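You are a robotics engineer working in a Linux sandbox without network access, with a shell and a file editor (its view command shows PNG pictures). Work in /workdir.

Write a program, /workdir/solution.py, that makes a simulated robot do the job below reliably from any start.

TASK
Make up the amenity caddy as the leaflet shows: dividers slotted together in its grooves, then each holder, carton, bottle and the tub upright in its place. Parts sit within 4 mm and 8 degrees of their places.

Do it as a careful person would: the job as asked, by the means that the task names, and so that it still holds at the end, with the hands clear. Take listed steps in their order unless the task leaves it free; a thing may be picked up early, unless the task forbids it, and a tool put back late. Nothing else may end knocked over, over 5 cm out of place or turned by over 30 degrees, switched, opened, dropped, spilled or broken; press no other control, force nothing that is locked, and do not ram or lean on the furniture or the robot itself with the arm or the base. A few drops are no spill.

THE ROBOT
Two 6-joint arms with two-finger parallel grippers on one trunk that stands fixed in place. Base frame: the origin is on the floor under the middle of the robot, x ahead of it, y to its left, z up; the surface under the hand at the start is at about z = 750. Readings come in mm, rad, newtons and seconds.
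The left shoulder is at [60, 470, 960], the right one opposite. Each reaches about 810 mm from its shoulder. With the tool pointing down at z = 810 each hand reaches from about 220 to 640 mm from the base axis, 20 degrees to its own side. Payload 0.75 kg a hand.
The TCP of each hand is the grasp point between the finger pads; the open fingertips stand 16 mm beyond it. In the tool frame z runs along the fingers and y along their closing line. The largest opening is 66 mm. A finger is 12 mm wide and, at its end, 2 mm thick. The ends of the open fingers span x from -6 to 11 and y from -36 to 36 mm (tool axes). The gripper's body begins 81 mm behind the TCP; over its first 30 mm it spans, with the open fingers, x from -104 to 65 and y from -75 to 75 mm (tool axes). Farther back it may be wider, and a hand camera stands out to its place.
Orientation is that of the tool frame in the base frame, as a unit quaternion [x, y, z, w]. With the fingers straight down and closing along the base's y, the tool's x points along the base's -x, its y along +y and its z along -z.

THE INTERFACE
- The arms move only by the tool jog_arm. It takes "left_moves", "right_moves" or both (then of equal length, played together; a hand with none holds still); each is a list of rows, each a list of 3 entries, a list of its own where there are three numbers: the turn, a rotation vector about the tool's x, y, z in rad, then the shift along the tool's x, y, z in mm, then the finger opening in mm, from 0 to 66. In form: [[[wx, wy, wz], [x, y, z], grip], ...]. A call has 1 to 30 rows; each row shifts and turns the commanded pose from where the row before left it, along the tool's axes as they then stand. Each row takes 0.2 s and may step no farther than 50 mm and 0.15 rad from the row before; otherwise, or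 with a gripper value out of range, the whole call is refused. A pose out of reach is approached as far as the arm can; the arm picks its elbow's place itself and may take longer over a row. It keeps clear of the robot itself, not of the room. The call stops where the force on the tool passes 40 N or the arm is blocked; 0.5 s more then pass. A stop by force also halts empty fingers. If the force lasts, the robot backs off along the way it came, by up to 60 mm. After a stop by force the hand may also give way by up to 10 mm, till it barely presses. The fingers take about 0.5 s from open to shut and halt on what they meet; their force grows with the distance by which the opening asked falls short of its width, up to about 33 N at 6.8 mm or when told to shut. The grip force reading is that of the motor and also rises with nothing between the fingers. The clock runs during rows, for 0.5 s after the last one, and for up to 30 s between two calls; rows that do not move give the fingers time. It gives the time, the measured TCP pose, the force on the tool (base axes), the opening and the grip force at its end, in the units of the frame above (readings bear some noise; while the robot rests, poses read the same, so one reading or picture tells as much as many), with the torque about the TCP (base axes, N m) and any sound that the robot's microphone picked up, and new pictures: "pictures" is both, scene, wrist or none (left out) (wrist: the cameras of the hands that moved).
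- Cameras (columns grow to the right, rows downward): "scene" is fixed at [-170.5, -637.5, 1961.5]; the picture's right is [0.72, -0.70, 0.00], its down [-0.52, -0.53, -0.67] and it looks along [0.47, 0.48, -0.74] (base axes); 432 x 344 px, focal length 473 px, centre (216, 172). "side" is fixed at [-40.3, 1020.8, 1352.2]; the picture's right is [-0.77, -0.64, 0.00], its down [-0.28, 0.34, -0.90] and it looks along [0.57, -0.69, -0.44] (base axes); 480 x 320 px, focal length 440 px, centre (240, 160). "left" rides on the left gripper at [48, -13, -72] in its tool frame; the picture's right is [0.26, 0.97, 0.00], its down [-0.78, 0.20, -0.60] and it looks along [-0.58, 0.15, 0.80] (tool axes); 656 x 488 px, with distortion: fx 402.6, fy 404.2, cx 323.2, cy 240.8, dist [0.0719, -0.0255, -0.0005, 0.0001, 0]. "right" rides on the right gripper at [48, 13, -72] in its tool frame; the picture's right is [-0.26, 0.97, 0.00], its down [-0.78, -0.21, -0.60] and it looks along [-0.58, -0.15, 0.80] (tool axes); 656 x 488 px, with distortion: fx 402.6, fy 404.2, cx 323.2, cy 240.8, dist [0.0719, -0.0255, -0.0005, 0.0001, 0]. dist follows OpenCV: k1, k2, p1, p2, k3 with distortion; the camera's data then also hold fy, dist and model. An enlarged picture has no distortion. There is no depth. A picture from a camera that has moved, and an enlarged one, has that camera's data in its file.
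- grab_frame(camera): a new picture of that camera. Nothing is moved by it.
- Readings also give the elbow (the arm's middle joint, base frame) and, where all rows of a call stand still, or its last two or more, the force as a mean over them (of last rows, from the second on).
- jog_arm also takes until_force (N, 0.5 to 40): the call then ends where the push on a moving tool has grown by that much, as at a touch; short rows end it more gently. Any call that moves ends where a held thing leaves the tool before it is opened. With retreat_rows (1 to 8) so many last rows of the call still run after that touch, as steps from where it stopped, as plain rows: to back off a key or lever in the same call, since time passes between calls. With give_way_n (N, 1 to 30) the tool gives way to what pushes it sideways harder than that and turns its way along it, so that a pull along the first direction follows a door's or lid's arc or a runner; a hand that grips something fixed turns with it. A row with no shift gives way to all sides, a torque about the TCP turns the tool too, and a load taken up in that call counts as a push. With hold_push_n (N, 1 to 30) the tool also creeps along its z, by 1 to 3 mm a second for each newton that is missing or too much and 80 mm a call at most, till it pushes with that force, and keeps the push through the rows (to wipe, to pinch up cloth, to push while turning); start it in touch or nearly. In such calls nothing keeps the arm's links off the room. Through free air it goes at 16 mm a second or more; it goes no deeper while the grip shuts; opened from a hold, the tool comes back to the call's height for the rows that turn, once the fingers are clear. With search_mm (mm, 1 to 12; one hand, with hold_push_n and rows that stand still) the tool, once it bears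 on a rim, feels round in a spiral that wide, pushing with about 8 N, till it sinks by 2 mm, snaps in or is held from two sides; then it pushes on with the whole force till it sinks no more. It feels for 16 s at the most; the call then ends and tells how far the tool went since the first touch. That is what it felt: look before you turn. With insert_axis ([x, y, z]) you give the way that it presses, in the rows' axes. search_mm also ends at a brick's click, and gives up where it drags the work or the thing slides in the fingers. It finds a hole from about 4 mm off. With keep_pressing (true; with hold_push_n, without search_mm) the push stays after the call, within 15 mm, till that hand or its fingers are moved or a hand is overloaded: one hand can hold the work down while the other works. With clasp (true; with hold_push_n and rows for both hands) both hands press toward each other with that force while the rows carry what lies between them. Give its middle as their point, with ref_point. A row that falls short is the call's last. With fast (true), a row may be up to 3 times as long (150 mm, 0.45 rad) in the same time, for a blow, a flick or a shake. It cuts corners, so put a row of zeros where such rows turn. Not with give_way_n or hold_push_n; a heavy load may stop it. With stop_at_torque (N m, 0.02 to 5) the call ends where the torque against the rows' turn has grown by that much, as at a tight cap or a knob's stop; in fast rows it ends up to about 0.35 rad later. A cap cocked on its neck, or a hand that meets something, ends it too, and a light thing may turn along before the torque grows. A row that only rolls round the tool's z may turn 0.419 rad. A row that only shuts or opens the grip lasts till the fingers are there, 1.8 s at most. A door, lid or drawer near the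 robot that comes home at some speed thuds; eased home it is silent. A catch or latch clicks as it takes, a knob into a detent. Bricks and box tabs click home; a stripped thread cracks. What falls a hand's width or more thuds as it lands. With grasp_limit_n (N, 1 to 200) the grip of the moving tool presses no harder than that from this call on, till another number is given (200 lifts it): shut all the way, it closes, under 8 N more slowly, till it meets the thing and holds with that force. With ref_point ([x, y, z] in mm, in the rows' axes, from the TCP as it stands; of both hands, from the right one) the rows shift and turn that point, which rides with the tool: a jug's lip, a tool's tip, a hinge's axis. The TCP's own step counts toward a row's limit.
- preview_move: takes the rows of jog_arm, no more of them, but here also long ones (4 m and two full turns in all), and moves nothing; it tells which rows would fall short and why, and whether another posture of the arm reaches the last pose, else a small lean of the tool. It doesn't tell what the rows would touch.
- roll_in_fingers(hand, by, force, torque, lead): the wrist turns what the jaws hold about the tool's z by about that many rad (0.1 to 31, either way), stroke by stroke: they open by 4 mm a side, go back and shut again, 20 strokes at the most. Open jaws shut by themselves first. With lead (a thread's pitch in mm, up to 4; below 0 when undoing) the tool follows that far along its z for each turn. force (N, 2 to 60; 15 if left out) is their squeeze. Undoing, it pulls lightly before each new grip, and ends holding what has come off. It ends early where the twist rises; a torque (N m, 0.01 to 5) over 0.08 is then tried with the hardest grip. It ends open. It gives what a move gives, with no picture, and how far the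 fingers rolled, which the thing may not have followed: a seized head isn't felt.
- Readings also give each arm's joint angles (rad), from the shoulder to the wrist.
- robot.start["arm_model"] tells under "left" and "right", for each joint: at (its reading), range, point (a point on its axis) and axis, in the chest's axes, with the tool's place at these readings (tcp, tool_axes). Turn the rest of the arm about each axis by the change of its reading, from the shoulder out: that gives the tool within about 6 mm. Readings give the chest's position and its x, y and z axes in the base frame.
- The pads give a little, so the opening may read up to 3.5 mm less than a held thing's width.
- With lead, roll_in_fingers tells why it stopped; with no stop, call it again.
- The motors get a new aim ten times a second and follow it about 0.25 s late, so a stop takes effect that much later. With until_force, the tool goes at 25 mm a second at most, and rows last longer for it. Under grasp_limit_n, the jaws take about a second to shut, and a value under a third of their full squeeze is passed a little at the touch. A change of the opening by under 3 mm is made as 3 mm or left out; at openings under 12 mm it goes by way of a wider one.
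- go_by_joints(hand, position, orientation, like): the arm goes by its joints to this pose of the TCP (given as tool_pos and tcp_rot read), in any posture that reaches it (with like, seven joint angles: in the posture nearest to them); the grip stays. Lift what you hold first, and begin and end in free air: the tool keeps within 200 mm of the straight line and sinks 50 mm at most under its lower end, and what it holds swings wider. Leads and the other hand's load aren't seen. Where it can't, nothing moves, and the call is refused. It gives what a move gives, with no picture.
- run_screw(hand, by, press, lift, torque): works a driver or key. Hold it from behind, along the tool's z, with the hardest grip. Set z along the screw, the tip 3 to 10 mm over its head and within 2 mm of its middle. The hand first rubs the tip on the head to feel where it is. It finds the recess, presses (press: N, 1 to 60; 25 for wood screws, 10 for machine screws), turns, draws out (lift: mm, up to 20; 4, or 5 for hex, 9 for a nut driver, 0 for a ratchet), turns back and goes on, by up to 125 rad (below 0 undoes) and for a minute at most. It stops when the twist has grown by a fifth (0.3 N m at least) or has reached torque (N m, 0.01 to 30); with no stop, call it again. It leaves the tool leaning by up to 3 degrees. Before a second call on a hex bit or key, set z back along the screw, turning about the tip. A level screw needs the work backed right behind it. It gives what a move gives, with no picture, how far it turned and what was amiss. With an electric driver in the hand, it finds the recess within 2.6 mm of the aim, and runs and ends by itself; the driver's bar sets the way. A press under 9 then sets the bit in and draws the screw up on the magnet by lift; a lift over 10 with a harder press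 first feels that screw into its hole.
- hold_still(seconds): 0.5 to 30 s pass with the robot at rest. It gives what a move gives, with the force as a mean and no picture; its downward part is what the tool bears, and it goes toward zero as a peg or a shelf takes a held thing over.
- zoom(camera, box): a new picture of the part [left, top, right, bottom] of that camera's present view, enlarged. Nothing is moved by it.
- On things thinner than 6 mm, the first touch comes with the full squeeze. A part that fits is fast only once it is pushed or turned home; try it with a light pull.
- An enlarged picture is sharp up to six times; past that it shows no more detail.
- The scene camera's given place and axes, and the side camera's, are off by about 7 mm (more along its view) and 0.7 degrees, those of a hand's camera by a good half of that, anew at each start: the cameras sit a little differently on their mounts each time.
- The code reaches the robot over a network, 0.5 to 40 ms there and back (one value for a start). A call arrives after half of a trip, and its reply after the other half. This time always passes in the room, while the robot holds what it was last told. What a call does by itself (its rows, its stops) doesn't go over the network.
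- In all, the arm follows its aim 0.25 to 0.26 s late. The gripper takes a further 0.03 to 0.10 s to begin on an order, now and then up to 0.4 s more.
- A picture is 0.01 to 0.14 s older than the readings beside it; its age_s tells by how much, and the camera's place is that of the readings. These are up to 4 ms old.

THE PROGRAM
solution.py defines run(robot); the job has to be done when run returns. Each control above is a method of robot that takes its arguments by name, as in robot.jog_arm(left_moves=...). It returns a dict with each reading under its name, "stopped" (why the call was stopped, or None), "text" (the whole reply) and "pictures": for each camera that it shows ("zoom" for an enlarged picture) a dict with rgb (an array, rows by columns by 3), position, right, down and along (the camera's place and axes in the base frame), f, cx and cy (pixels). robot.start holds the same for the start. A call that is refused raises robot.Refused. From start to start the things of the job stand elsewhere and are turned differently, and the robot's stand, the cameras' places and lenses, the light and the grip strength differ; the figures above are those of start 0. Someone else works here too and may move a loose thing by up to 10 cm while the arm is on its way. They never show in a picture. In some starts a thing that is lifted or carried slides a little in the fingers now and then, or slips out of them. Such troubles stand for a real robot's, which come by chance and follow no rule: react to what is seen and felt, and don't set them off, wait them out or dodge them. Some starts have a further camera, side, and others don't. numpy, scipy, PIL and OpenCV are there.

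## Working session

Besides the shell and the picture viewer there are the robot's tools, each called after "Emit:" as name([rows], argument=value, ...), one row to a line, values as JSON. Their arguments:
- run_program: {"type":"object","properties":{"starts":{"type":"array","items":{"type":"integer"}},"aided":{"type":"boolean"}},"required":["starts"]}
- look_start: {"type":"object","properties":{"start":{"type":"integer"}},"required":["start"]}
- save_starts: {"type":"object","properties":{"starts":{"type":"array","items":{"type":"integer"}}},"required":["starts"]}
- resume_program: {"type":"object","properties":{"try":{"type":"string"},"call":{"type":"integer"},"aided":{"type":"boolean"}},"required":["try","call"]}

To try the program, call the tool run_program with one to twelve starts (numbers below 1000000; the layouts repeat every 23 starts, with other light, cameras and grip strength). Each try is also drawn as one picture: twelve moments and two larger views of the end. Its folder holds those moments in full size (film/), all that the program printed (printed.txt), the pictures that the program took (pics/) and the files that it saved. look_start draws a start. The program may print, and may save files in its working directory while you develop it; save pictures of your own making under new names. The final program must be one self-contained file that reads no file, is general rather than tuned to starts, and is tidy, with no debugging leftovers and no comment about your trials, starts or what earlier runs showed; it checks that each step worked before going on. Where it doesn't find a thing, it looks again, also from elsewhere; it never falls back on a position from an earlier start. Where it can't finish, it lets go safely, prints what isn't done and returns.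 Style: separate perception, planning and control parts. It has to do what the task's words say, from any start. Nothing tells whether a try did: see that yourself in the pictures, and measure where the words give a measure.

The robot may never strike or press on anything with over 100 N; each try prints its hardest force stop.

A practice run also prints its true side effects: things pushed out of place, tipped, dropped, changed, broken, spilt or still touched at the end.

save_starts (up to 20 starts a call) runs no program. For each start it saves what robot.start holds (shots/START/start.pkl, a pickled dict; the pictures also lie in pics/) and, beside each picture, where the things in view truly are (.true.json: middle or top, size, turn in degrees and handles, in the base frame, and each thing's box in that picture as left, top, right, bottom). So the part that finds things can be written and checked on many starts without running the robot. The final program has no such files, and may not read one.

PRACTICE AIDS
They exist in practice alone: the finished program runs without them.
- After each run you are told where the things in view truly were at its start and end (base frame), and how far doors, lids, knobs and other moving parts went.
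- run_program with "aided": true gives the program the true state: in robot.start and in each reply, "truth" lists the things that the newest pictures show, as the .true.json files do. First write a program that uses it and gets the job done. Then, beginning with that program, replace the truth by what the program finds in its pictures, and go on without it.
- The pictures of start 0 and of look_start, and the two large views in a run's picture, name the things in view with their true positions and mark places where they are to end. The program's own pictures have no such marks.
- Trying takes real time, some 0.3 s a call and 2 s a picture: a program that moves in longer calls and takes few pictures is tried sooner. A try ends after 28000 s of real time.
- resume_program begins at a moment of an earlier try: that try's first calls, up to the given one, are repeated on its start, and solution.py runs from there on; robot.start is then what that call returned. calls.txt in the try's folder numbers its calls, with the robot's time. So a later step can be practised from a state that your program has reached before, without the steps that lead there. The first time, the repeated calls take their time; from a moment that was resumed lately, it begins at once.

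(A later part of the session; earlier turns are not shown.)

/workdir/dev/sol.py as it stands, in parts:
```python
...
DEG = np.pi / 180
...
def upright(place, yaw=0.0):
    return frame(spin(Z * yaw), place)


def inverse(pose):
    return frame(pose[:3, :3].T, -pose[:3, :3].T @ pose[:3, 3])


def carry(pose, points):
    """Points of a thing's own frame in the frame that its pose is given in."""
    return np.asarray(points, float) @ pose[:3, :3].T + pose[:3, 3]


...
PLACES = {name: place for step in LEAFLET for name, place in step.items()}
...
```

Emit:
run_program(starts=[157,158,159,160,161,162,163,164,165,166,167,169])

```text
start 157: the program ran to its end; ended at 815 s after 580 calls; force stops 0; side effects: none; picture: runs/027_start157/film.png
truly, at the start (base frame, mm): amenity caddy middle [558.0, 147.0, 772.0], turned -97.0 degrees; long divider middle [512.0, 440.0, 772.0], turned -90.0 degrees; short divider middle [452.0, 508.0, 772.0], turned -90.0 degrees; short divider middle [452.0, 372.0, 772.0], turned -90.0 degrees; bottle holder middle [579.0, 487.0, 779.0], turned 132.0 degrees; bottle holder middle [564.0, 347.0, 779.0], turned -93.0 degrees; orange shampoo bottle middle [600.0, -174.0, 802.0], turned -90.0 degrees; white conditioner bottle middle [600.0, -58.0, 802.0], turned -90.0 degrees; green shower gel bottle middle [600.0, -232.0, 802.0], turned -90.0 degrees; pink lotion bottle middle [539.0, -138.0, 802.0], turned 8.0 degrees; blue dental kit carton middle [462.0, -200.0, 789.0], turned -90.0 degrees; yellow shower cap carton middle [462.0, -90.0, 789.0], turned -90.0 degrees; purple soap carton middle [527.0, -55.0, 786.0], turned 50.0 degrees; teal cotton pad tub middle [530.0, -200.0, 792.0], turned -90.0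 degrees; toiletries tray middle [530.0, -145.0, 755.0], turned -90.0 degrees
truly, at the end (base frame, mm): amenity caddy middle [548.0, 143.0, 772.0], turned -92.0 degrees; long divider middle [538.0, 144.0, 777.0], turned -92.0 degrees; short divider middle [546.0, 85.0, 777.0], turned -2.0 degrees; short divider middle [549.0, 174.0, 777.0], turned -2.0 degrees; bottle holder middle [568.0, 130.0, 784.0], turned 88.0 degrees; bottle holder middle [570.0, 216.0, 784.0], turned 88.0 degrees; orange shampoo bottle middle [570.0, 235.0, 813.0], turned -17.0 degrees; white conditioner bottle middle [570.0, 197.0, 813.0], turned -3.0 degrees; green shower gel bottle middle [569.0, 151.0, 813.0], turned -62.0 degrees; pink lotion bottle middle [567.0, 111.0, 813.0], turned 33.0 degrees; blue dental kit carton middle [522.0, 220.0, 794.0], turned -91.0 degrees; yellow shower cap carton middle [519.0, 130.0, 794.0], turned -92.0 degrees; purple soap carton middle [516.0, 55.0, 791.0], turned 88.0 degrees; teal cotton pad tub middle [567.0, 56.0, 797.0], turned -75.0 degrees; fittings tray middle [530.0, 440.0, 759.0], turned -90.0 degrees; folded teal t-shirt middle [555.0, -448.0, 781.0], turned -89.0 degrees
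calls 580 pics 208 sim 815s real 2233s cpu 86s

start 158: the program ran to its end; ended at 834 s after 575 calls; force stops 0; side effects: none; picture: runs/027_start158/film.png
truly, at the start (base frame, mm): amenity caddy middle [493.0, 91.0, 772.0], turned -94.0 degrees; long divider middle [468.0, 397.0, 772.0], turned -91.0 degrees; short divider middle [410.0, 466.0, 772.0], turned -91.0 degrees; short divider middle [406.0, 330.0, 772.0], turned -91.0 degrees; bottle holder middle [556.0, 472.0, 779.0], turned -122.0 degrees; bottle holder middle [532.0, 353.0, 779.0], turned -137.0 degrees; orange shampoo bottle middle [550.0, -224.0, 802.0], turned -90.0 degrees; white conditioner bottle middle [550.0, -108.0, 802.0], turned -90.0 degrees; green shower gel bottle middle [550.0, -282.0, 802.0], turned -90.0 degrees; pink lotion bottle middle [550.0, -166.0, 802.0], turned -90.0 degrees; blue dental kit carton middle [412.0, -250.0, 789.0], turned -90.0 degrees; yellow shower cap carton middle [412.0, -140.0, 789.0], turned -90.0 degrees; purple soap carton middle [488.0, -170.0, 786.0], turned 76.0 degrees; teal cotton pad tub middle [480.0, -250.0, 792.0], turned -90.0 degrees; toiletries tray middle [480.0, -195.0, 755.0], turned -90.0 degrees; folded teal t-shirt middle [505.0, -498.0, 781.0], turned -89.0 degrees
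truly, at the end (base frame, mm): amenity caddy middle [482.0, 91.0, 772.0], turned -90.0 degrees; long divider middle [472.0, 91.0, 777.0], turned -91.0 degrees; short divider middle [483.0, 121.0, 777.0], turned 0.0 degrees; short divider middle [481.0, 33.0, 777.0], turned 0.0 degrees; bottle holder middle [503.0, 77.0, 784.0], turned 89.0 degrees; bottle holder middle [503.0, 164.0, 784.0], turned 91.0 degrees; orange shampoo bottle middle [504.0, 184.0, 813.0], turned -30.0 degrees; white conditioner bottle middle [504.0, 144.0, 813.0], turned 0.0 degrees; green shower gel bottle middle [504.0, 96.0, 813.0], turned -51.0 degrees; pink lotion bottle middle [503.0, 58.0, 813.0], turned -47.0 degrees; blue dental kit carton middle [455.0, 164.0, 794.0], turned -90.0 degrees; yellow shower cap carton middle [453.0, 75.0, 794.0], turned -91.0 degrees; purple soap carton middle [451.0, 3.0, 791.0], turned 89.0 degrees; teal cotton pad tub middle [501.0, 3.0, 797.0], turned -45.0 degrees; fittings tray middle [485.0, 396.0, 759.0], turned -91.0 degrees; toiletries tray middle [480.0, -195.0, 755.0], turned -90.0 degrees
calls 575 pics 209 sim 834s real 2269s cpu 86s

start 159: the program ran to its end; ended at 777 s after 558 calls; force stops 0; side effects: none; picture: runs/027_start159/film.png
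truly, at the start (base frame, mm): amenity caddy middle [500.0, 44.0, 772.0], turned -100.0 degrees; long divider middle [462.0, 340.0, 772.0], turned -90.0 degrees; short divider middle [402.0, 408.0, 772.0], turned -90.0 degrees; short divider middle [402.0, 272.0, 772.0], turned -90.0 degrees; bottle holder middle [525.0, 390.0, 779.0], turned 64.0 degrees; bottle holder middle [542.0, 280.0, 779.0], turned -90.0 degrees; orange shampoo bottle middle [558.0, -289.0, 802.0], turned -88.0 degrees; white conditioner bottle middle [555.0, -173.0, 802.0], turned -88.0 degrees; green shower gel bottle middle [560.0, -347.0, 802.0], turned -88.0 degrees; pink lotion bottle middle [557.0, -231.0, 802.0], turned -88.0 degrees; blue dental kit carton middle [421.0, -319.0, 789.0], turned -88.0 degrees; yellow shower cap carton middle [418.0, -209.0, 789.0], turned -88.0 degrees; purple soap carton middle [486.0, -202.0, 786.0], turned -88.0 degrees; teal cotton pad tub middle [494.0, -283.0, 792.0], turned 63.0 degrees; fittings tray middle [480.0, 340.0, 759.0], turned -90.0 degrees; toiletries tray middle [487.0, -262.0, 755.0], turned -88.0 degrees
truly, at the end (base frame, mm): amenity caddy middle [486.0, 31.0, 772.0], turned -92.0 degrees; long divider middle [476.0, 31.0, 777.0], turned -92.0 degrees; short divider middle [487.0, 60.0, 777.0], turned -2.0 degrees; short divider middle [484.0, -28.0, 777.0], turned -2.0 degrees; bottle holder middle [507.0, 17.0, 784.0], turned -92.0 degrees; bottle holder middle [509.0, 102.0, 784.0], turned -92.0 degrees; orange shampoo bottle middle [509.0, 123.0, 813.0], turned -16.0 degrees; white conditioner bottle middle [509.0, 84.0, 813.0], turned -1.0 degrees; green shower gel bottle middle [508.0, 36.0, 813.0], turned -31.0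 degrees; pink lotion bottle middle [506.0, -2.0, 813.0], turned -47.0 degrees; blue dental kit carton middle [459.0, 106.0, 794.0], turned -91.0 degrees; yellow shower cap carton middle [457.0, 15.0, 794.0], turned -92.0 degrees; purple soap carton middle [452.0, -57.0, 791.0], turned -93.0 degrees; teal cotton pad tub middle [504.0, -58.0, 797.0], turned 90.0 degrees; fittings tray middle [480.0, 340.0, 759.0], turned -90.0 degrees; toiletries tray middle [487.0, -262.0, 755.0], turned -88.0 degrees
calls 558 pics 199 sim 778s real 2124s cpu 77s

start 160: the program ran to its end; ended at 853 s after 584 calls; force stops 0; side effects: none; picture: runs/027_start160/film.png
truly, at the start (base frame, mm): amenity caddy middle [533.0, 35.0, 772.0], turned -96.0 degrees; long divider middle [462.0, 340.0, 772.0], turned -90.0 degrees; short divider middle [402.0, 408.0, 772.0], turned -90.0 degrees; short divider middle [402.0, 272.0, 772.0], turned -90.0 degrees; bottle holder middle [523.0, 411.0, 779.0], turned -179.0 degrees; bottle holder middle [542.0, 280.0, 779.0], turned -90.0 degrees; orange shampoo bottle middle [550.0, -274.0, 802.0], turned -90.0 degrees; white conditioner bottle middle [550.0, -158.0, 802.0], turned -90.0 degrees; green shower gel bottle middle [550.0, -332.0, 802.0], turned -90.0 degrees; pink lotion bottle middle [550.0, -216.0, 802.0], turned -90.0 degrees; blue dental kit carton middle [412.0, -300.0, 789.0], turned -90.0 degrees; yellow shower cap carton middle [412.0, -190.0, 789.0], turned -90.0 degrees; purple soap carton middle [480.0, -185.0, 786.0], turned -90.0 degrees; teal cotton pad tub middle [480.0, -300.0, 792.0], turned -90.0 degrees; toiletries tray middle [480.0, -245.0, 755.0], turned -90.0 degrees
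truly, at the end (base frame, mm): amenity caddy middle [519.0, 43.0, 772.0], turned -90.0 degrees; long divider middle [509.0, 43.0, 777.0], turned -90.0 degrees; short divider middle [519.0, 73.0, 777.0], turned 0.0 degrees; short divider middle [518.0, -15.0, 777.0], turned 0.0 degrees; bottle holder middle [539.0, 27.0, 784.0], turned 90.0 degrees; bottle holder middle [537.0, 118.0, 784.0], turned -90.0 degrees; orange shampoo bottle middle [537.0, 136.0, 813.0], turned 12.0 degrees; white conditioner bottle middle [536.0, 98.0, 813.0], turned 15.0 degrees; green shower gel bottle middle [539.0, 48.0, 813.0], turned -48.0 degrees; pink lotion bottle middle [539.0, 9.0, 813.0], turned -12.0 degrees; blue dental kit carton middle [488.0, 116.0, 794.0], turned -90.0 degrees; yellow shower cap carton middle [490.0, 28.0, 794.0], turned -90.0 degrees; purple soap carton middle [487.0, -44.0, 791.0], turned -91.0 degrees; teal cotton pad tub middle [539.0, -43.0, 797.0], turned -47.0 degrees; fittings tray middle [480.0, 340.0, 759.0], turned -90.0 degrees; toiletries tray middle [480.0, -245.0, 755.0], turned -90.0 degrees
calls 584 pics 209 sim 853s real 2304s cpu 81s

start 161: the program ran to its end; ended at 757 s after 540 calls; force stops 0; side effects: none; picture: runs/027_start161/film.png
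truly, at the start (base frame, mm): amenity caddy middle [527.0, -12.0, 772.0], turned -96.0 degrees; long divider middle [462.0, 290.0, 772.0], turned -90.0 degrees; short divider middle [402.0, 358.0, 772.0], turned -90.0 degrees; short divider middle [402.0, 222.0, 772.0], turned -90.0 degrees; bottle holder middle [542.0, 350.0, 779.0], turned -90.0 degrees; bottle holder middle [526.0, 237.0, 779.0], turned 66.0 degrees; orange shampoo bottle middle [557.0, -324.0, 802.0], turned -89.0 degrees; white conditioner bottle middle [554.0, -208.0, 802.0], turned -89.0 degrees; green shower gel bottle middle [559.0, -382.0, 802.0], turned -89.0 degrees; pink lotion bottle middle [556.0, -266.0, 802.0], turned -89.0 degrees; blue dental kit carton middle [420.0, -353.0, 789.0], turned -89.0 degrees; yellow shower cap carton middle [417.0, -243.0, 789.0], turned -89.0 degrees; purple soap carton middle [485.0, -237.0, 786.0], turned -89.0 degrees; teal cotton pad tub middle [492.0, -323.0, 792.0], turned 68.0 degrees; fittings tray middle [480.0, 290.0, 759.0], turned -90.0 degrees; toiletries tray middle [487.0, -296.0, 755.0], turned -89.0 degrees
truly, at the end (base frame, mm): amenity caddy middle [510.0, -20.0, 772.0], turned -89.0 degrees; long divider middle [500.0, -21.0, 777.0], turned -89.0 degrees; short divider middle [509.0, 9.0, 777.0], turned 1.0 degrees; short divider middle [510.0, -79.0, 777.0], turned 1.0 degrees; bottle holder middle [531.0, -34.0, 784.0], turned -89.0 degrees; bottle holder middle [530.0, 55.0, 784.0], turned -89.0 degrees; orange shampoo bottle middle [529.0, 74.0, 813.0], turned -28.0 degrees; white conditioner bottle middle [530.0, 36.0, 813.0], turned -26.0 degrees; green shower gel bottle middle [531.0, -14.0, 813.0], turned -44.0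 degrees; pink lotion bottle middle [531.0, -52.0, 813.0], turned -57.0 degrees; blue dental kit carton middle [481.0, 53.0, 794.0], turned -89.0 degrees; yellow shower cap carton middle [482.0, -37.0, 794.0], turned -88.0 degrees; purple soap carton middle [481.0, -109.0, 791.0], turned -90.0 degrees; teal cotton pad tub middle [531.0, -108.0, 797.0], turned 112.0 degrees; toiletries tray middle [487.0, -296.0, 755.0], turned -89.0 degrees; fittings tray middle [480.0, 290.0, 759.0], turned -90.0 degrees
calls 540 pics 197 sim 757s real 2084s cpu 73s

start 162: the program ran to its end; ended at 896 s after 606 calls; force stops 0; side effects: none; picture: runs/027_start162/film.png
truly, at the start (base frame, mm): amenity caddy middle [524.0, 47.0, 772.0], turned -98.0 degrees; long divider middle [462.0, 340.0, 772.0], turned -90.0 degrees; short divider middle [402.0, 408.0, 772.0], turned -90.0 degrees; short divider middle [402.0, 272.0, 772.0], turned -90.0 degrees; bottle holder middle [542.0, 400.0, 779.0], turned -90.0 degrees; bottle holder middle [563.0, 256.0, 779.0], turned -87.0 degrees; orange shampoo bottle middle [487.0, -240.0, 802.0], turned -53.0 degrees; white conditioner bottle middle [550.0, -158.0, 802.0], turned -90.0 degrees; green shower gel bottle middle [547.0, -302.0, 802.0], turned -66.0 degrees; pink lotion bottle middle [550.0, -216.0, 802.0], turned -90.0 degrees; blue dental kit carton middle [412.0, -300.0, 789.0], turned -90.0 degrees; yellow shower cap carton middle [412.0, -190.0, 789.0], turned -90.0 degrees; purple soap carton middle [472.0, -167.0, 786.0], turned -66.0 degrees; teal cotton pad tub middle [480.0, -300.0, 792.0], turned -90.0 degrees; folded teal t-shirt middle [505.0, -548.0, 781.0], turned -89.0 degrees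; folded teal t-shirt middle [513.0, -543.0, 760.0], turned -91.0 degrees
truly, at the end (base frame, mm): amenity caddy middle [509.0, 41.0, 772.0], turned -92.0 degrees; long divider middle [499.0, 41.0, 777.0], turned -92.0 degrees; short divider middle [510.0, 70.0, 777.0], turned -2.0 degrees; short divider middle [507.0, -18.0, 777.0], turned -2.0 degrees; bottle holder middle [530.0, 27.0, 784.0], turned -92.0 degrees; bottle holder middle [532.0, 114.0, 784.0], turned 88.0 degrees; orange shampoo bottle middle [532.0, 133.0, 813.0], turned 21.0 degrees; white conditioner bottle middle [532.0, 94.0, 813.0], turned -16.0 degrees; green shower gel bottle middle [531.0, 47.0, 813.0], turned -23.0 degrees; pink lotion bottle middle [530.0, 8.0, 813.0], turned -62.0 degrees; blue dental kit carton middle [481.0, 114.0, 794.0], turned -92.0 degrees; yellow shower cap carton middle [479.0, 27.0, 794.0], turned -92.0 degrees; purple soap carton middle [476.0, -46.0, 791.0], turned -93.0 degrees; teal cotton pad tub middle [527.0, -49.0, 797.0], turned -78.0 degrees; fittings tray middle [478.0, 340.0, 759.0], turned -90.0 degrees; toiletries tray middle [480.0, -245.0, 755.0], turned -90.0 degrees
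calls 606 pics 213 sim 896s real 2386s cpu 81s

start 163: the program ran to its end; ended at 719 s after 506 calls; force stops 0; side effects: none; picture: runs/027_start163/film.png
truly, at the start (base frame, mm): amenity caddy middle [522.0, 30.0, 772.0], turned -87.0 degrees; long divider middle [467.0, 344.0, 772.0], turned -92.0 degrees; short divider middle [408.0, 414.0, 772.0], turned -92.0 degrees; short divider middle [405.0, 278.0, 772.0], turned -92.0 degrees; bottle holder middle [528.0, 428.0, 779.0], turned -118.0 degrees; bottle holder middle [545.0, 282.0, 779.0], turned -92.0 degrees; orange shampoo bottle middle [557.0, -273.0, 802.0], turned -1.0 degrees; white conditioner bottle middle [558.0, -177.0, 802.0], turned -91.0 degrees; green shower gel bottle middle [554.0, -351.0, 802.0], turned -91.0 degrees; pink lotion bottle middle [498.0, -176.0, 802.0], turned -117.0 degrees; blue dental kit carton middle [417.0, -316.0, 789.0], turned -91.0 degrees; yellow shower cap carton middle [419.0, -206.0, 789.0], turned -91.0 degrees; purple soap carton middle [497.0, -247.0, 786.0], turned 72.0 degrees; teal cotton pad tub middle [484.0, -318.0, 792.0], turned -91.0 degrees; toiletries tray middle [486.0, -263.0, 755.0], turned -91.0 degrees; fittings tray middle [485.0, 344.0, 759.0], turned -92.0 degrees
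truly, at the end (base frame, mm): amenity caddy middle [511.0, 18.0, 772.0], turned -91.0 degrees; long divider middle [501.0, 18.0, 777.0], turned -91.0 degrees; short divider middle [512.0, 47.0, 777.0], turned -1.0 degrees; short divider middle [510.0, -41.0, 777.0], turned -1.0 degrees; bottle holder middle [532.0, 2.0, 784.0], turned 89.0 degrees; bottle holder middle [533.0, 90.0, 784.0], turned -91.0 degrees; orange shampoo bottle middle [534.0, 110.0, 813.0], turned 105.0 degrees; white conditioner bottle middle [534.0, 71.0, 813.0], turned -105.0 degrees; green shower gel bottle middle [533.0, 22.0, 813.0], turned -60.0 degrees; pink lotion bottle middle [532.0, -17.0, 813.0], turned -90.0 degrees; blue dental kit carton middle [484.0, 91.0, 794.0], turned -91.0 degrees; yellow shower cap carton middle [482.0, 3.0, 794.0], turned -91.0 degrees; purple soap carton middle [480.0, -70.0, 791.0], turned -92.0 degrees; teal cotton pad tub middle [531.0, -71.0, 797.0], turned -63.0 degrees; fittings tray middle [484.0, 344.0, 759.0], turned -91.0 degrees; toiletries tray middle [486.0, -263.0, 755.0], turned -91.0 degrees
calls 506 pics 184 sim 719s real 2048s cpu 64s

start 164: the program ran to its end; ended at 746 s after 523 calls; force stops 0; side effects: none; picture: runs/027_start164/film.png
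truly, at the start (base frame, mm): amenity caddy middle [526.0, -13.0, 772.0], turned 90.0 degrees; long divider middle [467.0, 291.0, 772.0], turned -89.0 degrees; short divider middle [405.0, 358.0, 772.0], turned -89.0 degrees; short divider middle [408.0, 222.0, 772.0], turned -89.0 degrees; bottle holder middle [531.0, 350.0, 779.0], turned -98.0 degrees; bottle holder middle [547.0, 232.0, 779.0], turned -89.0 degrees; orange shampoo bottle middle [550.0, -324.0, 802.0], turned -90.0 degrees; white conditioner bottle middle [550.0, -208.0, 802.0], turned -90.0 degrees; green shower gel bottle middle [550.0, -382.0, 802.0], turned -90.0 degrees; pink lotion bottle middle [550.0, -266.0, 802.0], turned -90.0 degrees; blue dental kit carton middle [412.0, -350.0, 789.0], turned -90.0 degrees; yellow shower cap carton middle [412.0, -240.0, 789.0], turned -90.0 degrees; purple soap carton middle [472.0, -227.0, 786.0], turned -138.0 degrees; teal cotton pad tub middle [480.0, -350.0, 792.0], turned -90.0 degrees; fittings tray middle [484.0, 291.0, 759.0], turned -89.0 degrees; toiletries tray middle [480.0, -295.0, 755.0], turned -90.0 degrees
truly, at the end (base frame, mm): amenity caddy middle [511.0, -5.0, 772.0], turned 91.0 degrees; long divider middle [521.0, -5.0, 777.0], turned 91.0 degrees; short divider middle [511.0, -36.0, 777.0], turned -179.0 degrees; short divider middle [509.0, 52.0, 777.0], turned -179.0 degrees; bottle holder middle [492.0, 9.0, 784.0], turned -89.0 degrees; bottle holder middle [493.0, -81.0, 784.0], turned -90.0 degrees; orange shampoo bottle middle [493.0, -100.0, 813.0], turned -93.0 degrees; white conditioner bottle middle [494.0, -61.0, 813.0], turned -132.0 degrees; green shower gel bottle middle [492.0, -10.0, 813.0],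 turned -45.0 degrees; pink lotion bottle middle [491.0, 29.0, 813.0], turned -29.0 degrees; blue dental kit carton middle [541.0, -78.0, 794.0], turned -89.0 degrees; yellow shower cap carton middle [539.0, 10.0, 794.0], turned -89.0 degrees; purple soap carton middle [539.0, 85.0, 791.0], turned 92.0 degrees; teal cotton pad tub middle [488.0, 81.0, 797.0], turned -13.0 degrees; fittings tray middle [484.0, 291.0, 759.0], turned -89.0 degrees; toiletries tray middle [480.0, -295.0, 755.0], turned -90.0 degrees
calls 523 pics 188 sim 746s real 1986s cpu 83s

start 165: the program ran to its end; ended at 861 s after 612 calls; force stops 0; side effects: none; picture: runs/027_start165/film.png
truly, at the start (base frame, mm): amenity caddy middle [533.0, 143.0, 772.0], turned -93.0 degrees; long divider middle [463.0, 435.0, 772.0], turned -90.0 degrees; short divider middle [404.0, 504.0, 772.0], turned -90.0 degrees; short divider middle [403.0, 368.0, 772.0], turned -90.0 degrees; bottle holder middle [545.0, 511.0, 779.0], turned -18.0 degrees; bottle holder middle [525.0, 395.0, 779.0], turned -100.0 degrees; orange shampoo bottle middle [550.0, -174.0, 802.0], turned -90.0 degrees; white conditioner bottle middle [550.0, -58.0, 802.0], turned -90.0 degrees; green shower gel bottle middle [550.0, -232.0, 802.0], turned -90.0 degrees; pink lotion bottle middle [550.0, -116.0, 802.0], turned -90.0 degrees; blue dental kit carton middle [412.0, -200.0, 789.0], turned -90.0 degrees; yellow shower cap carton middle [412.0, -90.0, 789.0], turned -90.0 degrees; purple soap carton middle [487.0, -65.0, 786.0], turned -139.0 degrees; teal cotton pad tub middle [472.0, -151.0, 792.0], turned -11.0 degrees; fittings tray middle [482.0, 435.0, 759.0], turned -90.0 degrees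; toiletries tray middle [480.0, -145.0, 755.0], turned -90.0 degrees
truly, at the end (base frame, mm): amenity caddy middle [528.0, 143.0, 772.0], turned -90.0 degrees; long divider middle [518.0, 143.0, 777.0], turned -90.0 degrees; short divider middle [528.0, 85.0, 777.0], turned 0.0 degrees; short divider middle [528.0, 173.0, 777.0], turned 0.0 degrees; bottle holder middle [549.0, 128.0, 784.0], turned -90.0 degrees; bottle holder middle [548.0, 216.0, 784.0], turned 91.0 degrees; orange shampoo bottle middle [549.0, 236.0, 813.0], turned -30.0 degrees; white conditioner bottle middle [549.0, 197.0, 813.0], turned 3.0 degrees; green shower gel bottle middle [550.0, 148.0, 813.0], turned -60.0 degrees; pink lotion bottle middle [550.0, 109.0, 813.0], turned -59.0 degrees; blue dental kit carton middle [497.0, 215.0, 794.0], turned -90.0 degrees; yellow shower cap carton middle [499.0, 128.0, 794.0], turned -90.0 degrees; purple soap carton middle [499.0, 55.0, 791.0], turned -91.0 degrees; teal cotton pad tub middle [549.0, 57.0, 797.0], turned 31.0 degrees; folded teal t-shirt middle [505.0, -448.0, 781.0], turned -89.0 degrees; fittings tray middle [482.0, 435.0, 759.0], turned -90.0 degrees
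calls 612 pics 218 sim 861s real 2389s cpu 94s

start 166: the program ran to its end; ended at 789 s after 558 calls; force stops 0; side effects: none; picture: runs/027_start166/film.png
truly, at the start (base frame, mm): amenity caddy middle [514.0, -58.0, 772.0], turned -89.0 degrees; long divider middle [466.0, 239.0, 772.0], turned -90.0 degrees; short divider middle [406.0, 307.0, 772.0], turned -90.0 degrees; short divider middle [405.0, 171.0, 772.0], turned -90.0 degrees; bottle holder middle [546.0, 299.0, 779.0], turned -90.0 degrees; bottle holder middle [546.0, 179.0, 779.0], turned -90.0 degrees; orange shampoo bottle middle [550.0, -377.0, 802.0], turned -90.0 degrees; white conditioner bottle middle [511.0, -257.0, 802.0], turned -123.0 degrees; green shower gel bottle middle [550.0, -435.0, 802.0], turned -90.0 degrees; pink lotion bottle middle [551.0, -319.0, 802.0], turned -90.0 degrees; blue dental kit carton middle [412.0, -401.0, 789.0], turned -90.0 degrees; yellow shower cap carton middle [413.0, -291.0, 789.0], turned -90.0 degrees; purple soap carton middle [494.0, -318.0, 786.0], turned -6.0 degrees; teal cotton pad tub middle [480.0, -402.0, 792.0], turned -90.0 degrees; fittings tray middle [484.0, 239.0, 759.0], turned -90.0 degrees; toiletries tray middle [481.0, -347.0, 755.0], turned -90.0 degrees
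truly, at the end (base frame, mm): amenity caddy middle [501.0, -59.0, 772.0], turned -89.0 degrees; long divider middle [491.0, -59.0, 777.0], turned -89.0 degrees; short divider middle [500.0, -29.0, 777.0], turned 1.0 degrees; short divider middle [502.0, -117.0, 777.0], turned 1.0 degrees; bottle holder middle [523.0, -71.0, 784.0], turned -89.0 degrees; bottle holder middle [521.0, 15.0, 784.0], turned -88.0 degrees; orange shampoo bottle middle [519.0, 34.0, 813.0], turned -14.0 degrees; white conditioner bottle middle [522.0, -4.0, 813.0], turned -105.0 degrees; green shower gel bottle middle [523.0, -51.0, 813.0], turned -30.0 degrees; pink lotion bottle middle [523.0, -91.0, 813.0], turned -47.0 degrees; blue dental kit carton middle [471.0, 14.0, 794.0], turned -89.0 degrees; yellow shower cap carton middle [472.0, -74.0, 794.0], turned -89.0 degrees; purple soap carton middle [472.0, -149.0, 791.0], turned -90.0 degrees; teal cotton pad tub middle [524.0, -149.0, 797.0], turned -46.0 degrees; toiletries tray middle [480.0, -347.0, 755.0], turned -90.0 degrees; fittings tray middle [483.0, 239.0, 759.0], turned -90.0 degrees
calls 558 pics 196 sim 789s real 2218s cpu 79s

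start 167: the program ran to its end; ended at 750 s after 521 calls; force stops 0; side effects: none; picture: runs/027_start167/film.png
truly, at the start (base frame, mm): amenity caddy middle [530.0, 28.0, 772.0], turned -84.0 degrees; long divider middle [462.0, 340.0, 772.0], turned -90.0 degrees; short divider middle [402.0, 408.0, 772.0], turned -90.0 degrees; short divider middle [402.0, 272.0, 772.0], turned -90.0 degrees; bottle holder middle [542.0, 400.0, 779.0], turned -90.0 degrees; bottle holder middle [542.0, 280.0, 779.0], turned -90.0 degrees; orange shampoo bottle middle [556.0, -282.0, 802.0], turned -89.0 degrees; white conditioner bottle middle [554.0, -166.0, 802.0], turned -89.0 degrees; green shower gel bottle middle [556.0, -340.0, 802.0], turned -89.0 degrees; pink lotion bottle middle [555.0, -224.0, 802.0], turned -89.0 degrees; blue dental kit carton middle [418.0, -310.0, 789.0], turned -89.0 degrees; yellow shower cap carton middle [416.0, -200.0, 789.0], turned -89.0 degrees; purple soap carton middle [484.0, -194.0, 786.0], turned -89.0 degrees; teal cotton pad tub middle [486.0, -309.0, 792.0], turned -89.0 degrees; toiletries tray middle [485.0, -254.0, 755.0], turned -89.0 degrees; fittings tray middle [480.0, 340.0, 759.0], turned -90.0 degrees
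truly, at the end (base frame, mm): amenity caddy middle [524.0, 25.0, 772.0], turned -90.0 degrees; long divider middle [514.0, 25.0, 777.0], turned -90.0 degrees; short divider middle [524.0, 55.0, 777.0], turned 0.0 degrees; short divider middle [523.0, -33.0, 777.0], turned 0.0 degrees; bottle holder middle [545.0, 10.0, 784.0], turned -90.0 degrees; bottle holder middle [545.0, 101.0, 784.0], turned -90.0 degrees; orange shampoo bottle middle [544.0, 121.0, 813.0], turned -28.0 degrees; white conditioner bottle middle [545.0, 82.0, 813.0], turned -39.0 degrees; green shower gel bottle middle [545.0, 30.0, 813.0], turned -43.0 degrees; pink lotion bottle middle [544.0, -9.0, 813.0], turned -59.0 degrees; blue dental kit carton middle [495.0, 99.0, 794.0], turned -90.0 degrees; yellow shower cap carton middle [494.0, 11.0, 794.0], turned -91.0 degrees; purple soap carton middle [493.0, -64.0, 791.0], turned -91.0 degrees; teal cotton pad tub middle [544.0, -64.0, 797.0], turned -44.0 degrees; fittings tray middle [479.0, 340.0, 759.0], turned -90.0 degrees; toiletries tray middle [485.0, -254.0, 755.0], turned -89.0 degrees
calls 521 pics 190 sim 750s real 2135s cpu 63s

start 169: the program ran to its end; ended at 806 s after 586 calls; force stops 0; side effects: none; picture: runs/027_start169/film.png
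truly, at the start (base frame, mm): amenity caddy middle [524.0, 83.0, 772.0], turned -85.0 degrees; long divider middle [462.0, 386.0, 772.0], turned -90.0 degrees; short divider middle [402.0, 454.0, 772.0], turned -90.0 degrees; short divider middle [402.0, 318.0, 772.0], turned -90.0 degrees; bottle holder middle [542.0, 446.0, 779.0], turned -90.0 degrees; bottle holder middle [542.0, 326.0, 779.0], turned -90.0 degrees; orange shampoo bottle middle [550.0, -224.0, 802.0], turned -90.0 degrees; white conditioner bottle middle [550.0, -108.0, 802.0], turned -90.0 degrees; green shower gel bottle middle [550.0, -282.0, 802.0], turned -90.0 degrees; pink lotion bottle middle [550.0, -166.0, 802.0], turned -90.0 degrees; blue dental kit carton middle [412.0, -250.0, 789.0], turned -90.0 degrees; yellow shower cap carton middle [412.0, -140.0, 789.0], turned -90.0 degrees; purple soap carton middle [466.0, -123.0, 786.0], turned 103.0 degrees; teal cotton pad tub middle [489.0, -227.0, 792.0], turned 176.0 degrees; toiletries tray middle [480.0, -195.0, 755.0], turned -90.0 degrees
truly, at the end (base frame, mm): amenity caddy middle [512.0, 79.0, 772.0], turned -90.0 degrees; long divider middle [502.0, 78.0, 777.0], turned -91.0 degrees; short divider middle [511.0, 20.0, 777.0], turned 0.0 degrees; short divider middle [512.0, 108.0, 777.0], turned 0.0 degrees; bottle holder middle [533.0, 63.0, 784.0], turned -90.0 degrees; bottle holder middle [533.0, 153.0, 784.0], turned -91.0 degrees; orange shampoo bottle middle [534.0, 173.0, 813.0], turned -22.0 degrees; white conditioner bottle middle [533.0, 133.0, 813.0], turned -47.0 degrees; green shower gel bottle middle [532.0, 82.0, 813.0], turned -44.0 degrees; pink lotion bottle middle [534.0, 42.0, 813.0], turned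 -58.0 degrees; blue dental kit carton middle [485.0, 152.0, 794.0], turned -90.0 degrees; yellow shower cap carton middle [483.0, 64.0, 794.0], turned -91.0 degrees; purple soap carton middle [482.0, -8.0, 791.0], turned 89.0 degrees; teal cotton pad tub middle [533.0, -11.0, 797.0], turned -155.0 degrees; fittings tray middle [481.0, 386.0, 759.0], turned -90.0 degrees; toiletries tray middle [480.0, -195.0, 755.0], turned -90.0 degrees
calls 586 pics 201 sim 806s real 2241s cpu 72s
```

```bash
cd /workdir && cat > dev/measure.py <<'E'
import sys,numpy as np
sys.path.insert(0,'dev'); import sol
from sol import *
def nominal(n):
    p,seat=PLACES[n]
    return seat if p=='caddy' else nominal(p)@seat
names=list(PLACES)
def kind(n):
    for k,w in (('L','long'),('S','short'),('H','holder'),('o','orange'),('w','white'),('g','green'),('p','pink'),('b','blue'),('y','yellow'),('s','purple'),('t','teal')):
        if w in n: return k
    return 't' if 'tub' in n else 's'
ZS=dict(L=777,S=777,H=784,o=813,w=813,g=813,p=813,b=794,y=794,s=791,t=797)
for line in open(sys.argv[1]):
    st,*rest=line.split(';'); v=[np.array(r.split(),float) for r in rest]
    c=upright((v[0][0],v[0][1],0),v[0][3]*DEG); out=[]
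    for k,q in zip('LSSHHowgpbyst',v[1:]):
        loc=carry(inverse(c),q[:3])
        d=min(np.linalg.norm(np.r_[(loc-nominal(n)[:3,3])[:2],q[2]-ZS[k]]) for n in names if kind(n)==k)
        a=0 if k in 'owgpt' else abs((q[3]-v[0][3]+45)%90-45)
        out.append((d,a,k))
    print(st,'worst %.1f mm (%s), %.0f deg'%(max(out)[0],max(out)[2],max(o[1] for o in out)),' '.join('%s%.1f'%(k,d) for d,a,k in out))
E
cat > tmp/end027.txt <<'E'
157;548 143 772 -92;538 144 777 -92;546 85 777 -2;549 174 777 -2;568 130 784 88;570 216 784 88;570 235 813 0;570 197 813 0;569 151 813 0;567 111 813 0;522 220 794 -91;519 130 794 -92;516 55 791 88;567 56 797 0
158;482 91 772 -90;472 91 777 -91;483 121 777 0;481 33 777 0;503 77 784 89;503 164 784 91;504 184 813 0;504 144 813 0;504 96 813 0;503 58 813 0;455 164 794 -90;453 75 794 -91;451 3 791 89;501 3 797 0
159;486 31 772 -92;476 31 777 -92;487 60 777 -2;484 -28 777 -2;507 17 784 -92;509 102 784 -92;509 123 813 0;509 84 813 0;508 36 813 0;506 -2 813 0;459 106 794 -91;457 15 794 -92;452 -57 791 -93;504 -58 797 0
160;519 43 772 -90;509 43 777 -90;519 73 777 0;518 -15 777 0;539 27 784 90;537 118 784 -90;537 136 813 0;536 98 813 0;539 48 813 0;539 9 813 0;488 116 794 -90;490 28 794 -90;487 -44 791 -91;539 -43 797 0
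161;510 -20 772 -89;500 -21 777 -89;509 9 777 1;510 -79 777 1;531 -34 784 -89;530 55 784 -89;529 74 813 0;530 36 813 0;531 -14 813 0;531 -52 813 0;481 53 794 -89;482 -37 794 -88;481 -109 791 -90;531 -108 797 0
162;509 41 772 -92;499 41 777 -92;510 70 777 -2;507 -18 777 -2;530 27 784 -92;532 114 784 88;532 133 813 0;532 94 813 0;531 47 813 0;530 8 813 0;481 114 794 -92;479 27 794 -92;476 -46 791 -93;527 -49 797 0
163;511 18 772 -91;501 18 777 -91;512 47 777 -1;510 -41 777 -1;532 2 784 89;533 90 784 -91;534 110 813 0;534 71 813 0;533 22 813 0;532 -17 813 0;484 91 794 -91;482 3 794 -91;480 -70 791 -92;531 -71 797 0
164;511 -5 772 91;521 -5 777 91;511 -36 777 -179;509 52 777 -179;492 9 784 -89;493 -81 784 -90;493 -100 813 0;494 -61 813 0;492 -10 813 0;491 29 813 0;541 -78 794 -89;539 10 794 -89;539 85 791 92;488 81 797 0
165;528 143 772 -90;518 143 777 -90;528 85 777 0;528 173 777 0;549 128 784 -90;548 216 784 91;549 236 813 0;549 197 813 0;550 148 813 0;550 109 813 0;497 215 794 -90;499 128 794 -90;499 55 791 -91;549 57 797 0
166;501 -59 772 -89;491 -59 777 -89;500 -29 777 1;502 -117 777 1;523 -71 784 -89;521 15 784 -88;519 34 813 0;522 -4 813 0;523 -51 813 0;523 -91 813 0;471 14 794 -89;472 -74 794 -89;472 -149 791 -90;524 -149 797 0
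167;524 25 772 -90;514 25 777 -90;524 55 777 0;523 -33 777 0;545 10 784 -90;545 101 784 -90;544 121 813 0;545 82 813 0;545 30 813 0;544 -9 813 0;495 99 794 -90;494 11 794 -91;493 -64 791 -91;544 -64 797 0
169;512 79 772 -90;502 78 777 -91;511 20 777 0;512 108 777 0;533 63 784 -90;533 153 784 -91;534 173 813 0;533 133 813 0;532 82 813 0;534 42 813 0;485 152 794 -90;483 64 794 -91;482 -8 791 89;533 -11 797 0
E
python3 dev/measure.py tmp/end027.txt; python3 dev/sum.py 027
```

```text
157 surv@0i7 draw@16h2i2 lodi@50e2!sin!low fishdi@107 seshdi@146e2s1!sin!low fiho@209 seho@244 tub@278 soap@311 shca@343 deki@375 shamp@408 condi@443 shge@474 lotio@509i4 push@554 815s
158 surv@0i7 draw@16h2i2 lodi@47 fishdi@86e4 seshdi@144s5 fiho@208 seho@242h2i1<los tub@281 soap@315 shca@345 deki@375 shamp@407 condi@441 shge@472 lotio@504i4 push@547i1 834s
159 surv@0i6 draw@14h2i2 lodi@45s1 fishdi@89 seshdi@133e2s3 fiho@193 seho@225 tub@257 soap@290 shca@322 deki@353 shamp@386 condi@418 shge@451 lotio@486i4 push@531 778s
160 surv@0i6 draw@14h3i3 lodi@61 fishdi@101 seshdi@139e2s1 fiho@187 seho@220 tub@253 soap@287 shca@317h2i1 deki@353 shamp@386 condi@419 shge@452 lotio@486i4e4ST!ent push@555 853s
161 surv@0i6 draw@14i1 lodi@32e2 fishdi@81 seshdi@121s1 fiho@162 seho@194 tub@226 soap@262 shca@293s1 deki@328 shamp@362 condi@396s3 shge@443 lotio@474i4 push@518 757s
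162 surv@0i6 draw@14h4i4<los lodi@69 fishdi@110e3 seshdi@158s3 fiho@213 seho@246 tub@278 soap@310 shca@342h2i1 deki@379 shamp@414 condi@448e2s2 shge@496 lotio@530i4 push@577 896s
163 surv@0i6 draw@14i1 lodi@31 fishdi@69 seshdi@109 fiho@149 seho@180 tub@213 soap@246 shca@278 deki@310 shamp@345 condi@379 shge@412 lotio@444i4 push@489 719s
164 surv@0i8 draw@18i1 lodi@32s1 fishdi@77 seshdi@121 fiho@159 seho@192 tub@227 soap@261 shca@293 deki@327 shamp@361 condi@395 shge@427 lotio@462i4 push@507 746s
165 surv@0i8 draw@18h3i3 lodi@71s1 fishdi@115e2 seshdi@157e4 fiho@216 seho@251 tub@286 soap@320 shca@350 deki@379e4!ent shamp@433 condi@465i1 shge@503 lotio@536i4 push@580 861s
166 surv@0i7 draw@16h2i2 lodi@52 fishdi@92 seshdi@130s1 fiho@174e2 seho@213 tub@247 soap@281 shca@311 deki@344e2 shamp@383 condi@416 shge@451 lotio@486i4 push@530 789s
167 surv@0i6 draw@14i1 lodi@33 fishdi@75 seshdi@115 fiho@154h2i2ST<los seho@201 tub@233s1 soap@272 shca@301 deki@333 shamp@366 condi@397 shge@430 lotio@462i4 push@504 750s
169 surv@0i6 draw@14h2i2 lodi@51e5 fishdi@113 seshdi@153 fiho@195h2i2ST<los seho@243 tub@275 soap@311 shca@343 deki@373 shamp@407 condi@444 shge@478 lotio@512i4 push@559 806s
Traceback (most recent call last):
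  File "/workdir/dev/measure.py", line 18, in <module>
    d=min(np.linalg.norm(np.r_[(loc-nominal(n)[:3,3])[:2],q[2]-ZS[k]]) for n in names if kind(n)==k)
ValueError: min() iterable argument is empty
```

```bash
cd /workdir && cat src/b_models.py
```

```text
# ======================================================================================
# Models: the things, the leaflet's plan and the robot
# ======================================================================================

TABLE, PLATFORM_EDGE, PLATFORM_TOP = 750.0, 170.0, 833.0
TRAY_FLOOR = 5.0
CADDY_SIZE, CADDY_WALL, CADDY_FLOOR = (252.0, 116.0, 44.0), 10.0, 10.0
GROOVE_WIDTH, GROOVE_DEPTH = 5.0, 4.0
LONG_GROOVE, SHORT_GROOVES = -9.5, (-29.5, 58.5)
BORES, BORE_RADIUS, BORE_FLOOR = (-19.5, 19.5), 16.25, 6.0


class Shape:
    """How a thing looks. Its origin is the middle of its foot, x its length and z its height.

    lines are straight edges, rings are (radius, z, x) and flanks are (radius, bottom, top) of
    round sides. period is the yaw after which it looks the same, 0 for a round thing. give is
    how far its sides may be dented in a grip.
    """

    def __init__(self, size, solids, lines=(), rings=(), flanks=(), period=np.pi, give=0.0):
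        self.size, self.give = np.array(size, float), give
        self.solids, self.rings, self.flanks, self.period = solids, rings, flanks, period
        self.lines = np.array(lines, float).reshape(-1, 2, 3)
        self.corners = np.concatenate([solid.corners for solid in solids])
        self.hull, self.foot = Solid(self.corners), self.corners[self.corners[:, 2] < 0.1]
        self.centre, self.extent = (self.corners.min(0) + self.corners.max(0)) / 2, np.ptp(self.corners, axis=0) / 2
        self.radius = np.linalg.norm(self.corners - self.centre, axis=1).max()

    def distance(self, points):
        return np.min([solid.distance(points) for solid in self.solids], axis=0)

    def turned(self, turn):
        """The pose after a turn about its middle."""
        return frame(spin(turn), self.centre - spin(turn) @ self.centre)


def box_shape(length, width, height, give=0.0):
    solid = block((-length / 2, length / 2), (-width / 2, width / 2), (0, height))
    return Shape((length, width, height), [solid], prism_lines(rectangle(length, width, 0), Z * height), give=give)


def ways_to_lie(shape):
    """For each side that a thing may fall on: the box that it then fills, and its pose in that box's frame."""
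    for axis in (X, Y) if shape.period else (Y,):
        size = np.abs(spin(axis * np.pi / 2) @ shape.size)
        if size[2] < 2 * size[:2].min():
            yield box_shape(*size), shifted(shape.turned(axis * np.pi / 2), Z * size[2] / 2 - shape.centre)


def basin_solids(length, width, height, wall, floor, floor_paint=None):
    x, y = length / 2, width / 2
    return ([block((-x, x), (-y, y), (0, floor), floor_paint)]
            + [block((-x, x), (s * y, s * (y - wall)), (0, height)) for s in (-1, 1)]
            + [block((s * x, s * (x - wall)), (-y, y), (0, height)) for s in (-1, 1)])


def notched(start, end, places, width, depth):
    """The corners along a side from start to (not with) end, with notches at these distances."""
    start, along = np.array(start, float), unit(np.subtract(end, start))
    corners = [start]
    for place in sorted(places):
        first, last = start + along * (place - width / 2), start + along * (place + width / 2)
        corners += [first, first + depth, last + depth, last]
    return corners


def caddy_shape():
    length, width, height = CADDY_SIZE
    inner = rectangle(length - 2 * CADDY_WALL, width - 2 * CADDY_WALL, CADDY_FLOOR)
    x, y = inner[2, :2]
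    sides = [([x + g for g in SHORT_GROOVES], -Y), ([y + LONG_GROOVE], X),
             ([x - g for g in SHORT_GROOVES], Y), ([y - LONG_GROOVE], -X)]
    cavity = [corner for (start, end), (places, way) in zip(loop_lines(inner), sides)
              for corner in notched(start, end, places, GROOVE_WIDTH, way * GROOVE_DEPTH)]
    lines = prism_lines(rectangle(length, width, 0), Z * height) + prism_lines(cavity, Z * (height - CADDY_FLOOR))
    solids, tall = basin_solids(*CADDY_SIZE, CADDY_WALL, CADDY_FLOOR, 'floor'), (CADDY_FLOOR, height + 0.02)
    wide, deep = np.array([-0.5, 0.5]) * GROOVE_WIDTH, np.array([-0.02, GROOVE_DEPTH])
    for side in (-1, 1):
        solids.append(block(side * (x + deep), LONG_GROOVE + wide, tall, 'groove'))
        solids += [block(place + wide, side * (y + deep), tall, 'groove') for place in SHORT_GROOVES]
    solids.append(block((-47, 47), (-width / 2 - 0.02, -width / 2), (12, 32), 'label'))
    lines += loop_lines(np.array([(u, -width / 2, z) for u, z in ((-47, 12), (47, 12), (47, 32), (-47, 32))]))
    return Shape(CADDY_SIZE, solids, lines, period=2 * np.pi)


def tray_shape(length, width):
    lines = prism_lines(rectangle(length, width, 0), Z * 11)
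    return Shape((length, width, 11), basin_solids(length, width, 11, 4, TRAY_FLOOR), lines)


def divider_shape(length, top_slots=(), foot_slots=()):
    x, height = length / 2, 34.0
    face = (notched((-x, -2, 0), (x, -2, 0), [x + s for s in foot_slots], GROOVE_WIDTH, Z * 17) + [(x, -2, 0)]
            + notched((x, -2, height), (-x, -2, height), [x - s for s in top_slots], GROOVE_WIDTH, -Z * 17)
            + [(-x, -2, height)])
    cuts = [-x] + [s + side * GROOVE_WIDTH / 2 for s in (*top_slots, *foot_slots) for side in (-1, 1)] + [x]
    solids = [block(xs, (-2, 2), (0, height)) for xs in zip(cuts[::2], cuts[1::2])]
    solids.append(block((-x, x), (-2, 2), (0, 17) if top_slots else (17, height)))
    return Shape((length, 4, height), solids, prism_lines(face, Y * 4), period=2 * np.pi)


def holder_shape():
    shape = box_shape(81, 53, 48)
    shape.solids += [drum(BORE_RADIUS, 47.9, 48.02, x, 'bore') for x in BORES]
    shape.rings = [(BORE_RADIUS, 48.03, x) for x in BORES]
    return shape


def bottle_shape():
    body = Solid(np.r_[circle(15.5, 0), circle(15.5, 73), circle(12.5, 77)])
    return Shape((31, 31, 95), [body, drum(12.5, 77, 95)], rings=[(15.5, 0, 0), (15.5, 73, 0), (12.5, 95, 0)],
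                 flanks=[(15.5, 3, 71), (12.5, 79, 94)], period=0, give=0.3)


def tub_shape():
    body = Solid(np.r_[circle(25.4, 0), circle(25.9, 1.5), circle(25.9, 72.5), circle(25.5, 73.6)], 'gloss')
    return Shape((52, 52, 74), [body, drum(25.95, 42, 58.5)], flanks=[(25.95, 2, 72)], period=0, give=0.6,
                 rings=[(25.6, 0.5, 0), (25.95, 42, 0), (25.95, 58.5, 0), (25.5, 73.6, 0)])


CADDY, HOLDER, BOTTLE, TUB = caddy_shape(), holder_shape(), bottle_shape(), tub_shape()
LONG_DIVIDER = divider_shape(239, top_slots=SHORT_GROOVES)
SHORT_DIVIDER = divider_shape(103, foot_slots=[LONG_GROOVE])
LARGE_CARTON, SMALL_CARTON = box_shape(80, 32, 68, give=0.3), box_shape(52, 32, 62, give=0.3)

# name: (shape, paint)
THINGS = {
    'caddy': (CADDY, 'grey'),
    'fittings tray': (tray_shape(280, 230), 'brown'),
    'toiletries tray': (tray_shape(250, 230), 'brown'),
    'long divider': (LONG_DIVIDER, 'wood'),
    'first short divider': (SHORT_DIVIDER, 'wood'),
    'second short divider': (SHORT_DIVIDER, 'wood'),
    'first holder': (HOLDER, 'wood'),
    'second holder': (HOLDER, 'wood'),
    'tub': (TUB, 'teal'),
    'dental kit': (LARGE_CARTON, 'blue'),
    'shower cap': (LARGE_CARTON, 'yellow'),
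    'soap': (SMALL_CARTON, 'purple'),
    'shampoo': (BOTTLE, 'orange'),
    'conditioner': (BOTTLE, 'white'),
    'shower gel': (BOTTLE, 'green'),
    'lotion': (BOTTLE, 'pink'),
}
TRAYS = ['fittings tray', 'toiletries tray']
PARTS = [name for name in THINGS if name not in ['caddy'] + TRAYS]
DIVIDERS = [name for name in PARTS if name.endswith('divider')]
# The outline of these parts doesn't tell their top from their foot.
PLAIN = [name for name in PARTS if THINGS[name][0] in (TUB, LARGE_CARTON, SMALL_CARTON)]
TRAY_OF = {name: TRAYS[THINGS[name][1] != 'wood'] for name in PARTS}
TRAY_GROUND, SPECK = box_shape(300, 300, TRAY_FLOOR), box_shape(0.1, 0.1, 0.1)

# A shape at a pose. One that is grown by some mm is only known roughly: it hides things but has no edges to match.
Body = namedtuple('Body', 'shape paint pose grown')
PLATFORM = Body(box_shape(500, 1400, PLATFORM_TOP - TABLE), 'black', upright((PLATFORM_EDGE - 250, 0, TABLE)), 6)

HANDS, SIDES = ('left', 'right'), {'left': 1, 'right': -1}
SHOULDERS = {'left': np.array([60.0, 470.0, 960.0]), 'right': np.array([60.0, -470.0, 960.0])}
UPPER_ARM, FOREARM, HAND_LENGTH, ELBOW_KINK = 305.94, 300.0, 199.7, 0.1974
HALF_BREADTH, WIDEST = 595.0, 66.0
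FINGERTIP, PAD = np.array([3.1, 0.0, 16.0]), np.array([3.1, 0.0, 9.0])
CAMERA_PLACES = {'left': np.array([48.0, -13.0, -72.0]), 'right': np.array([48.0, 13.0, -72.0])}


def other_hand(hand):
    return HANDS[hand == 'left']


def finger_corners(side, opening, sections):
    """Sections of a finger are rows of z, x from, x to, inner y and outer y, with y from the pad's face."""
    return np.array([(x, side * (opening / 2 + y), z) for z, x0, x1, y0, y1 in sections
                     for x in (x0, x1) for y in (y0, y1)])


@functools.lru_cache(None)
def fingertips_shape(opening):
    """The outline of the fingers' ends as the hand's own camera sees it, in the tool frame."""
    fingers = [finger_corners(side, opening, [(16, -2, 8.25, 0.1, 0.3), (-4, -8.8, 12.45, 1.9, 8.7)])
               for side in (-1, 1)]
    lines = [(corners[i], 0.2 * corners[i] + 0.8 * corners[j]) for corners in fingers
             for i, j in ((0, 4), (3, 7), (0, 2), (2, 0))]
    return Shape((0, 0, 0), [Solid(corners) for corners in fingers], lines)


@functools.lru_cache(None)
def gripper_shape(opening):
    """The gripper in its tool frame: fingers, rail, camera mounts and wrist."""
    sections = [(16, -2, 8.3, 0, 2), (-34, -21, 22, 4, 24.5), (-48, -28, 26, 4, 26), (-76, -20, 20, 6, 28)]
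    solids = [Solid(finger_corners(side, opening, sections)) for side in (-1, 1)]
    solids += [block((-28, 28), (-76, 76), (-112, -76)), block((28, 66), (-24, 24), (-102, -78)),
               block((-106, -28), (-26, 26), (-150, -84)), block((-36, 36), (-36, 36), (-225, -112))]
    lines = [pair for solid in solids for pair in itertools.combinations(solid.corners, 2)]
    return Shape((170, 152, 0), solids, lines)


def arm_links(hand, joints):
    """The elbow, the wrist and the tool's pose at these joint angles."""
    waist, shoulder, elbow, forearm, wrist, roll = joints
    plane = spin(Z * waist)
    lower = plane @ spin(Y * (shoulder + elbow))
    rotation = lower @ spin(Z * forearm) @ spin(Y * wrist) @ spin(Z * roll)
    elbow_place = SHOULDERS[hand] + (plane @ spin(Y * (shoulder + ELBOW_KINK)))[:, 2] * UPPER_ARM
    wrist_place = elbow_place + lower[:, 2] * FOREARM
    return elbow_place, wrist_place, frame(rotation, wrist_place + rotation[:, 2] * HAND_LENGTH)


def tool_at(hand, joints):
    return arm_links(hand, joints)[2]


def stretch(hand, tool):
    """From the shoulder to the wrist."""
    return tool[:3, 3] - tool[:3, 2] * HAND_LENGTH - SHOULDERS[hand]


def joints_for(hand, tool):
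    """Joint angles for a tool pose, elbow up; for a pose too far off, those of the stretched arm."""
    wrist = stretch(hand, tool)
    span = min(np.linalg.norm(wrist), UPPER_ARM + FOREARM - 0.5)
    waist, slope = np.arctan2(wrist[1], wrist[0]), np.arctan2(np.hypot(*wrist[:2]), wrist[2])
    upper = slope - np.arccos(min((UPPER_ARM ** 2 + span ** 2 - FOREARM ** 2) / (2 * UPPER_ARM * span), 1))
    lower = slope + np.arccos(min((FOREARM ** 2 + span ** 2 - UPPER_ARM ** 2) / (2 * FOREARM * span), 1))
    turn = (spin(Z * waist) @ spin(Y * lower)).T @ tool[:3, :3]
    return np.array([waist, upper - ELBOW_KINK, lower - upper + ELBOW_KINK, np.arctan2(turn[1, 2], turn[0, 2]),
                     np.arccos(np.clip(turn[2, 2], -1, 1)), np.arctan2(turn[2, 1], -turn[2, 0])])


def tool_rotation(heading, lean=0.0, bank=0.0):
    """Fingers down with the camera looking along the heading, then leaning that way, then banked sideways."""
    return spin(Z * heading) @ spin(-Y * lean) @ spin(X * bank) @ np.diag([-1.0, 1.0, -1.0])
```

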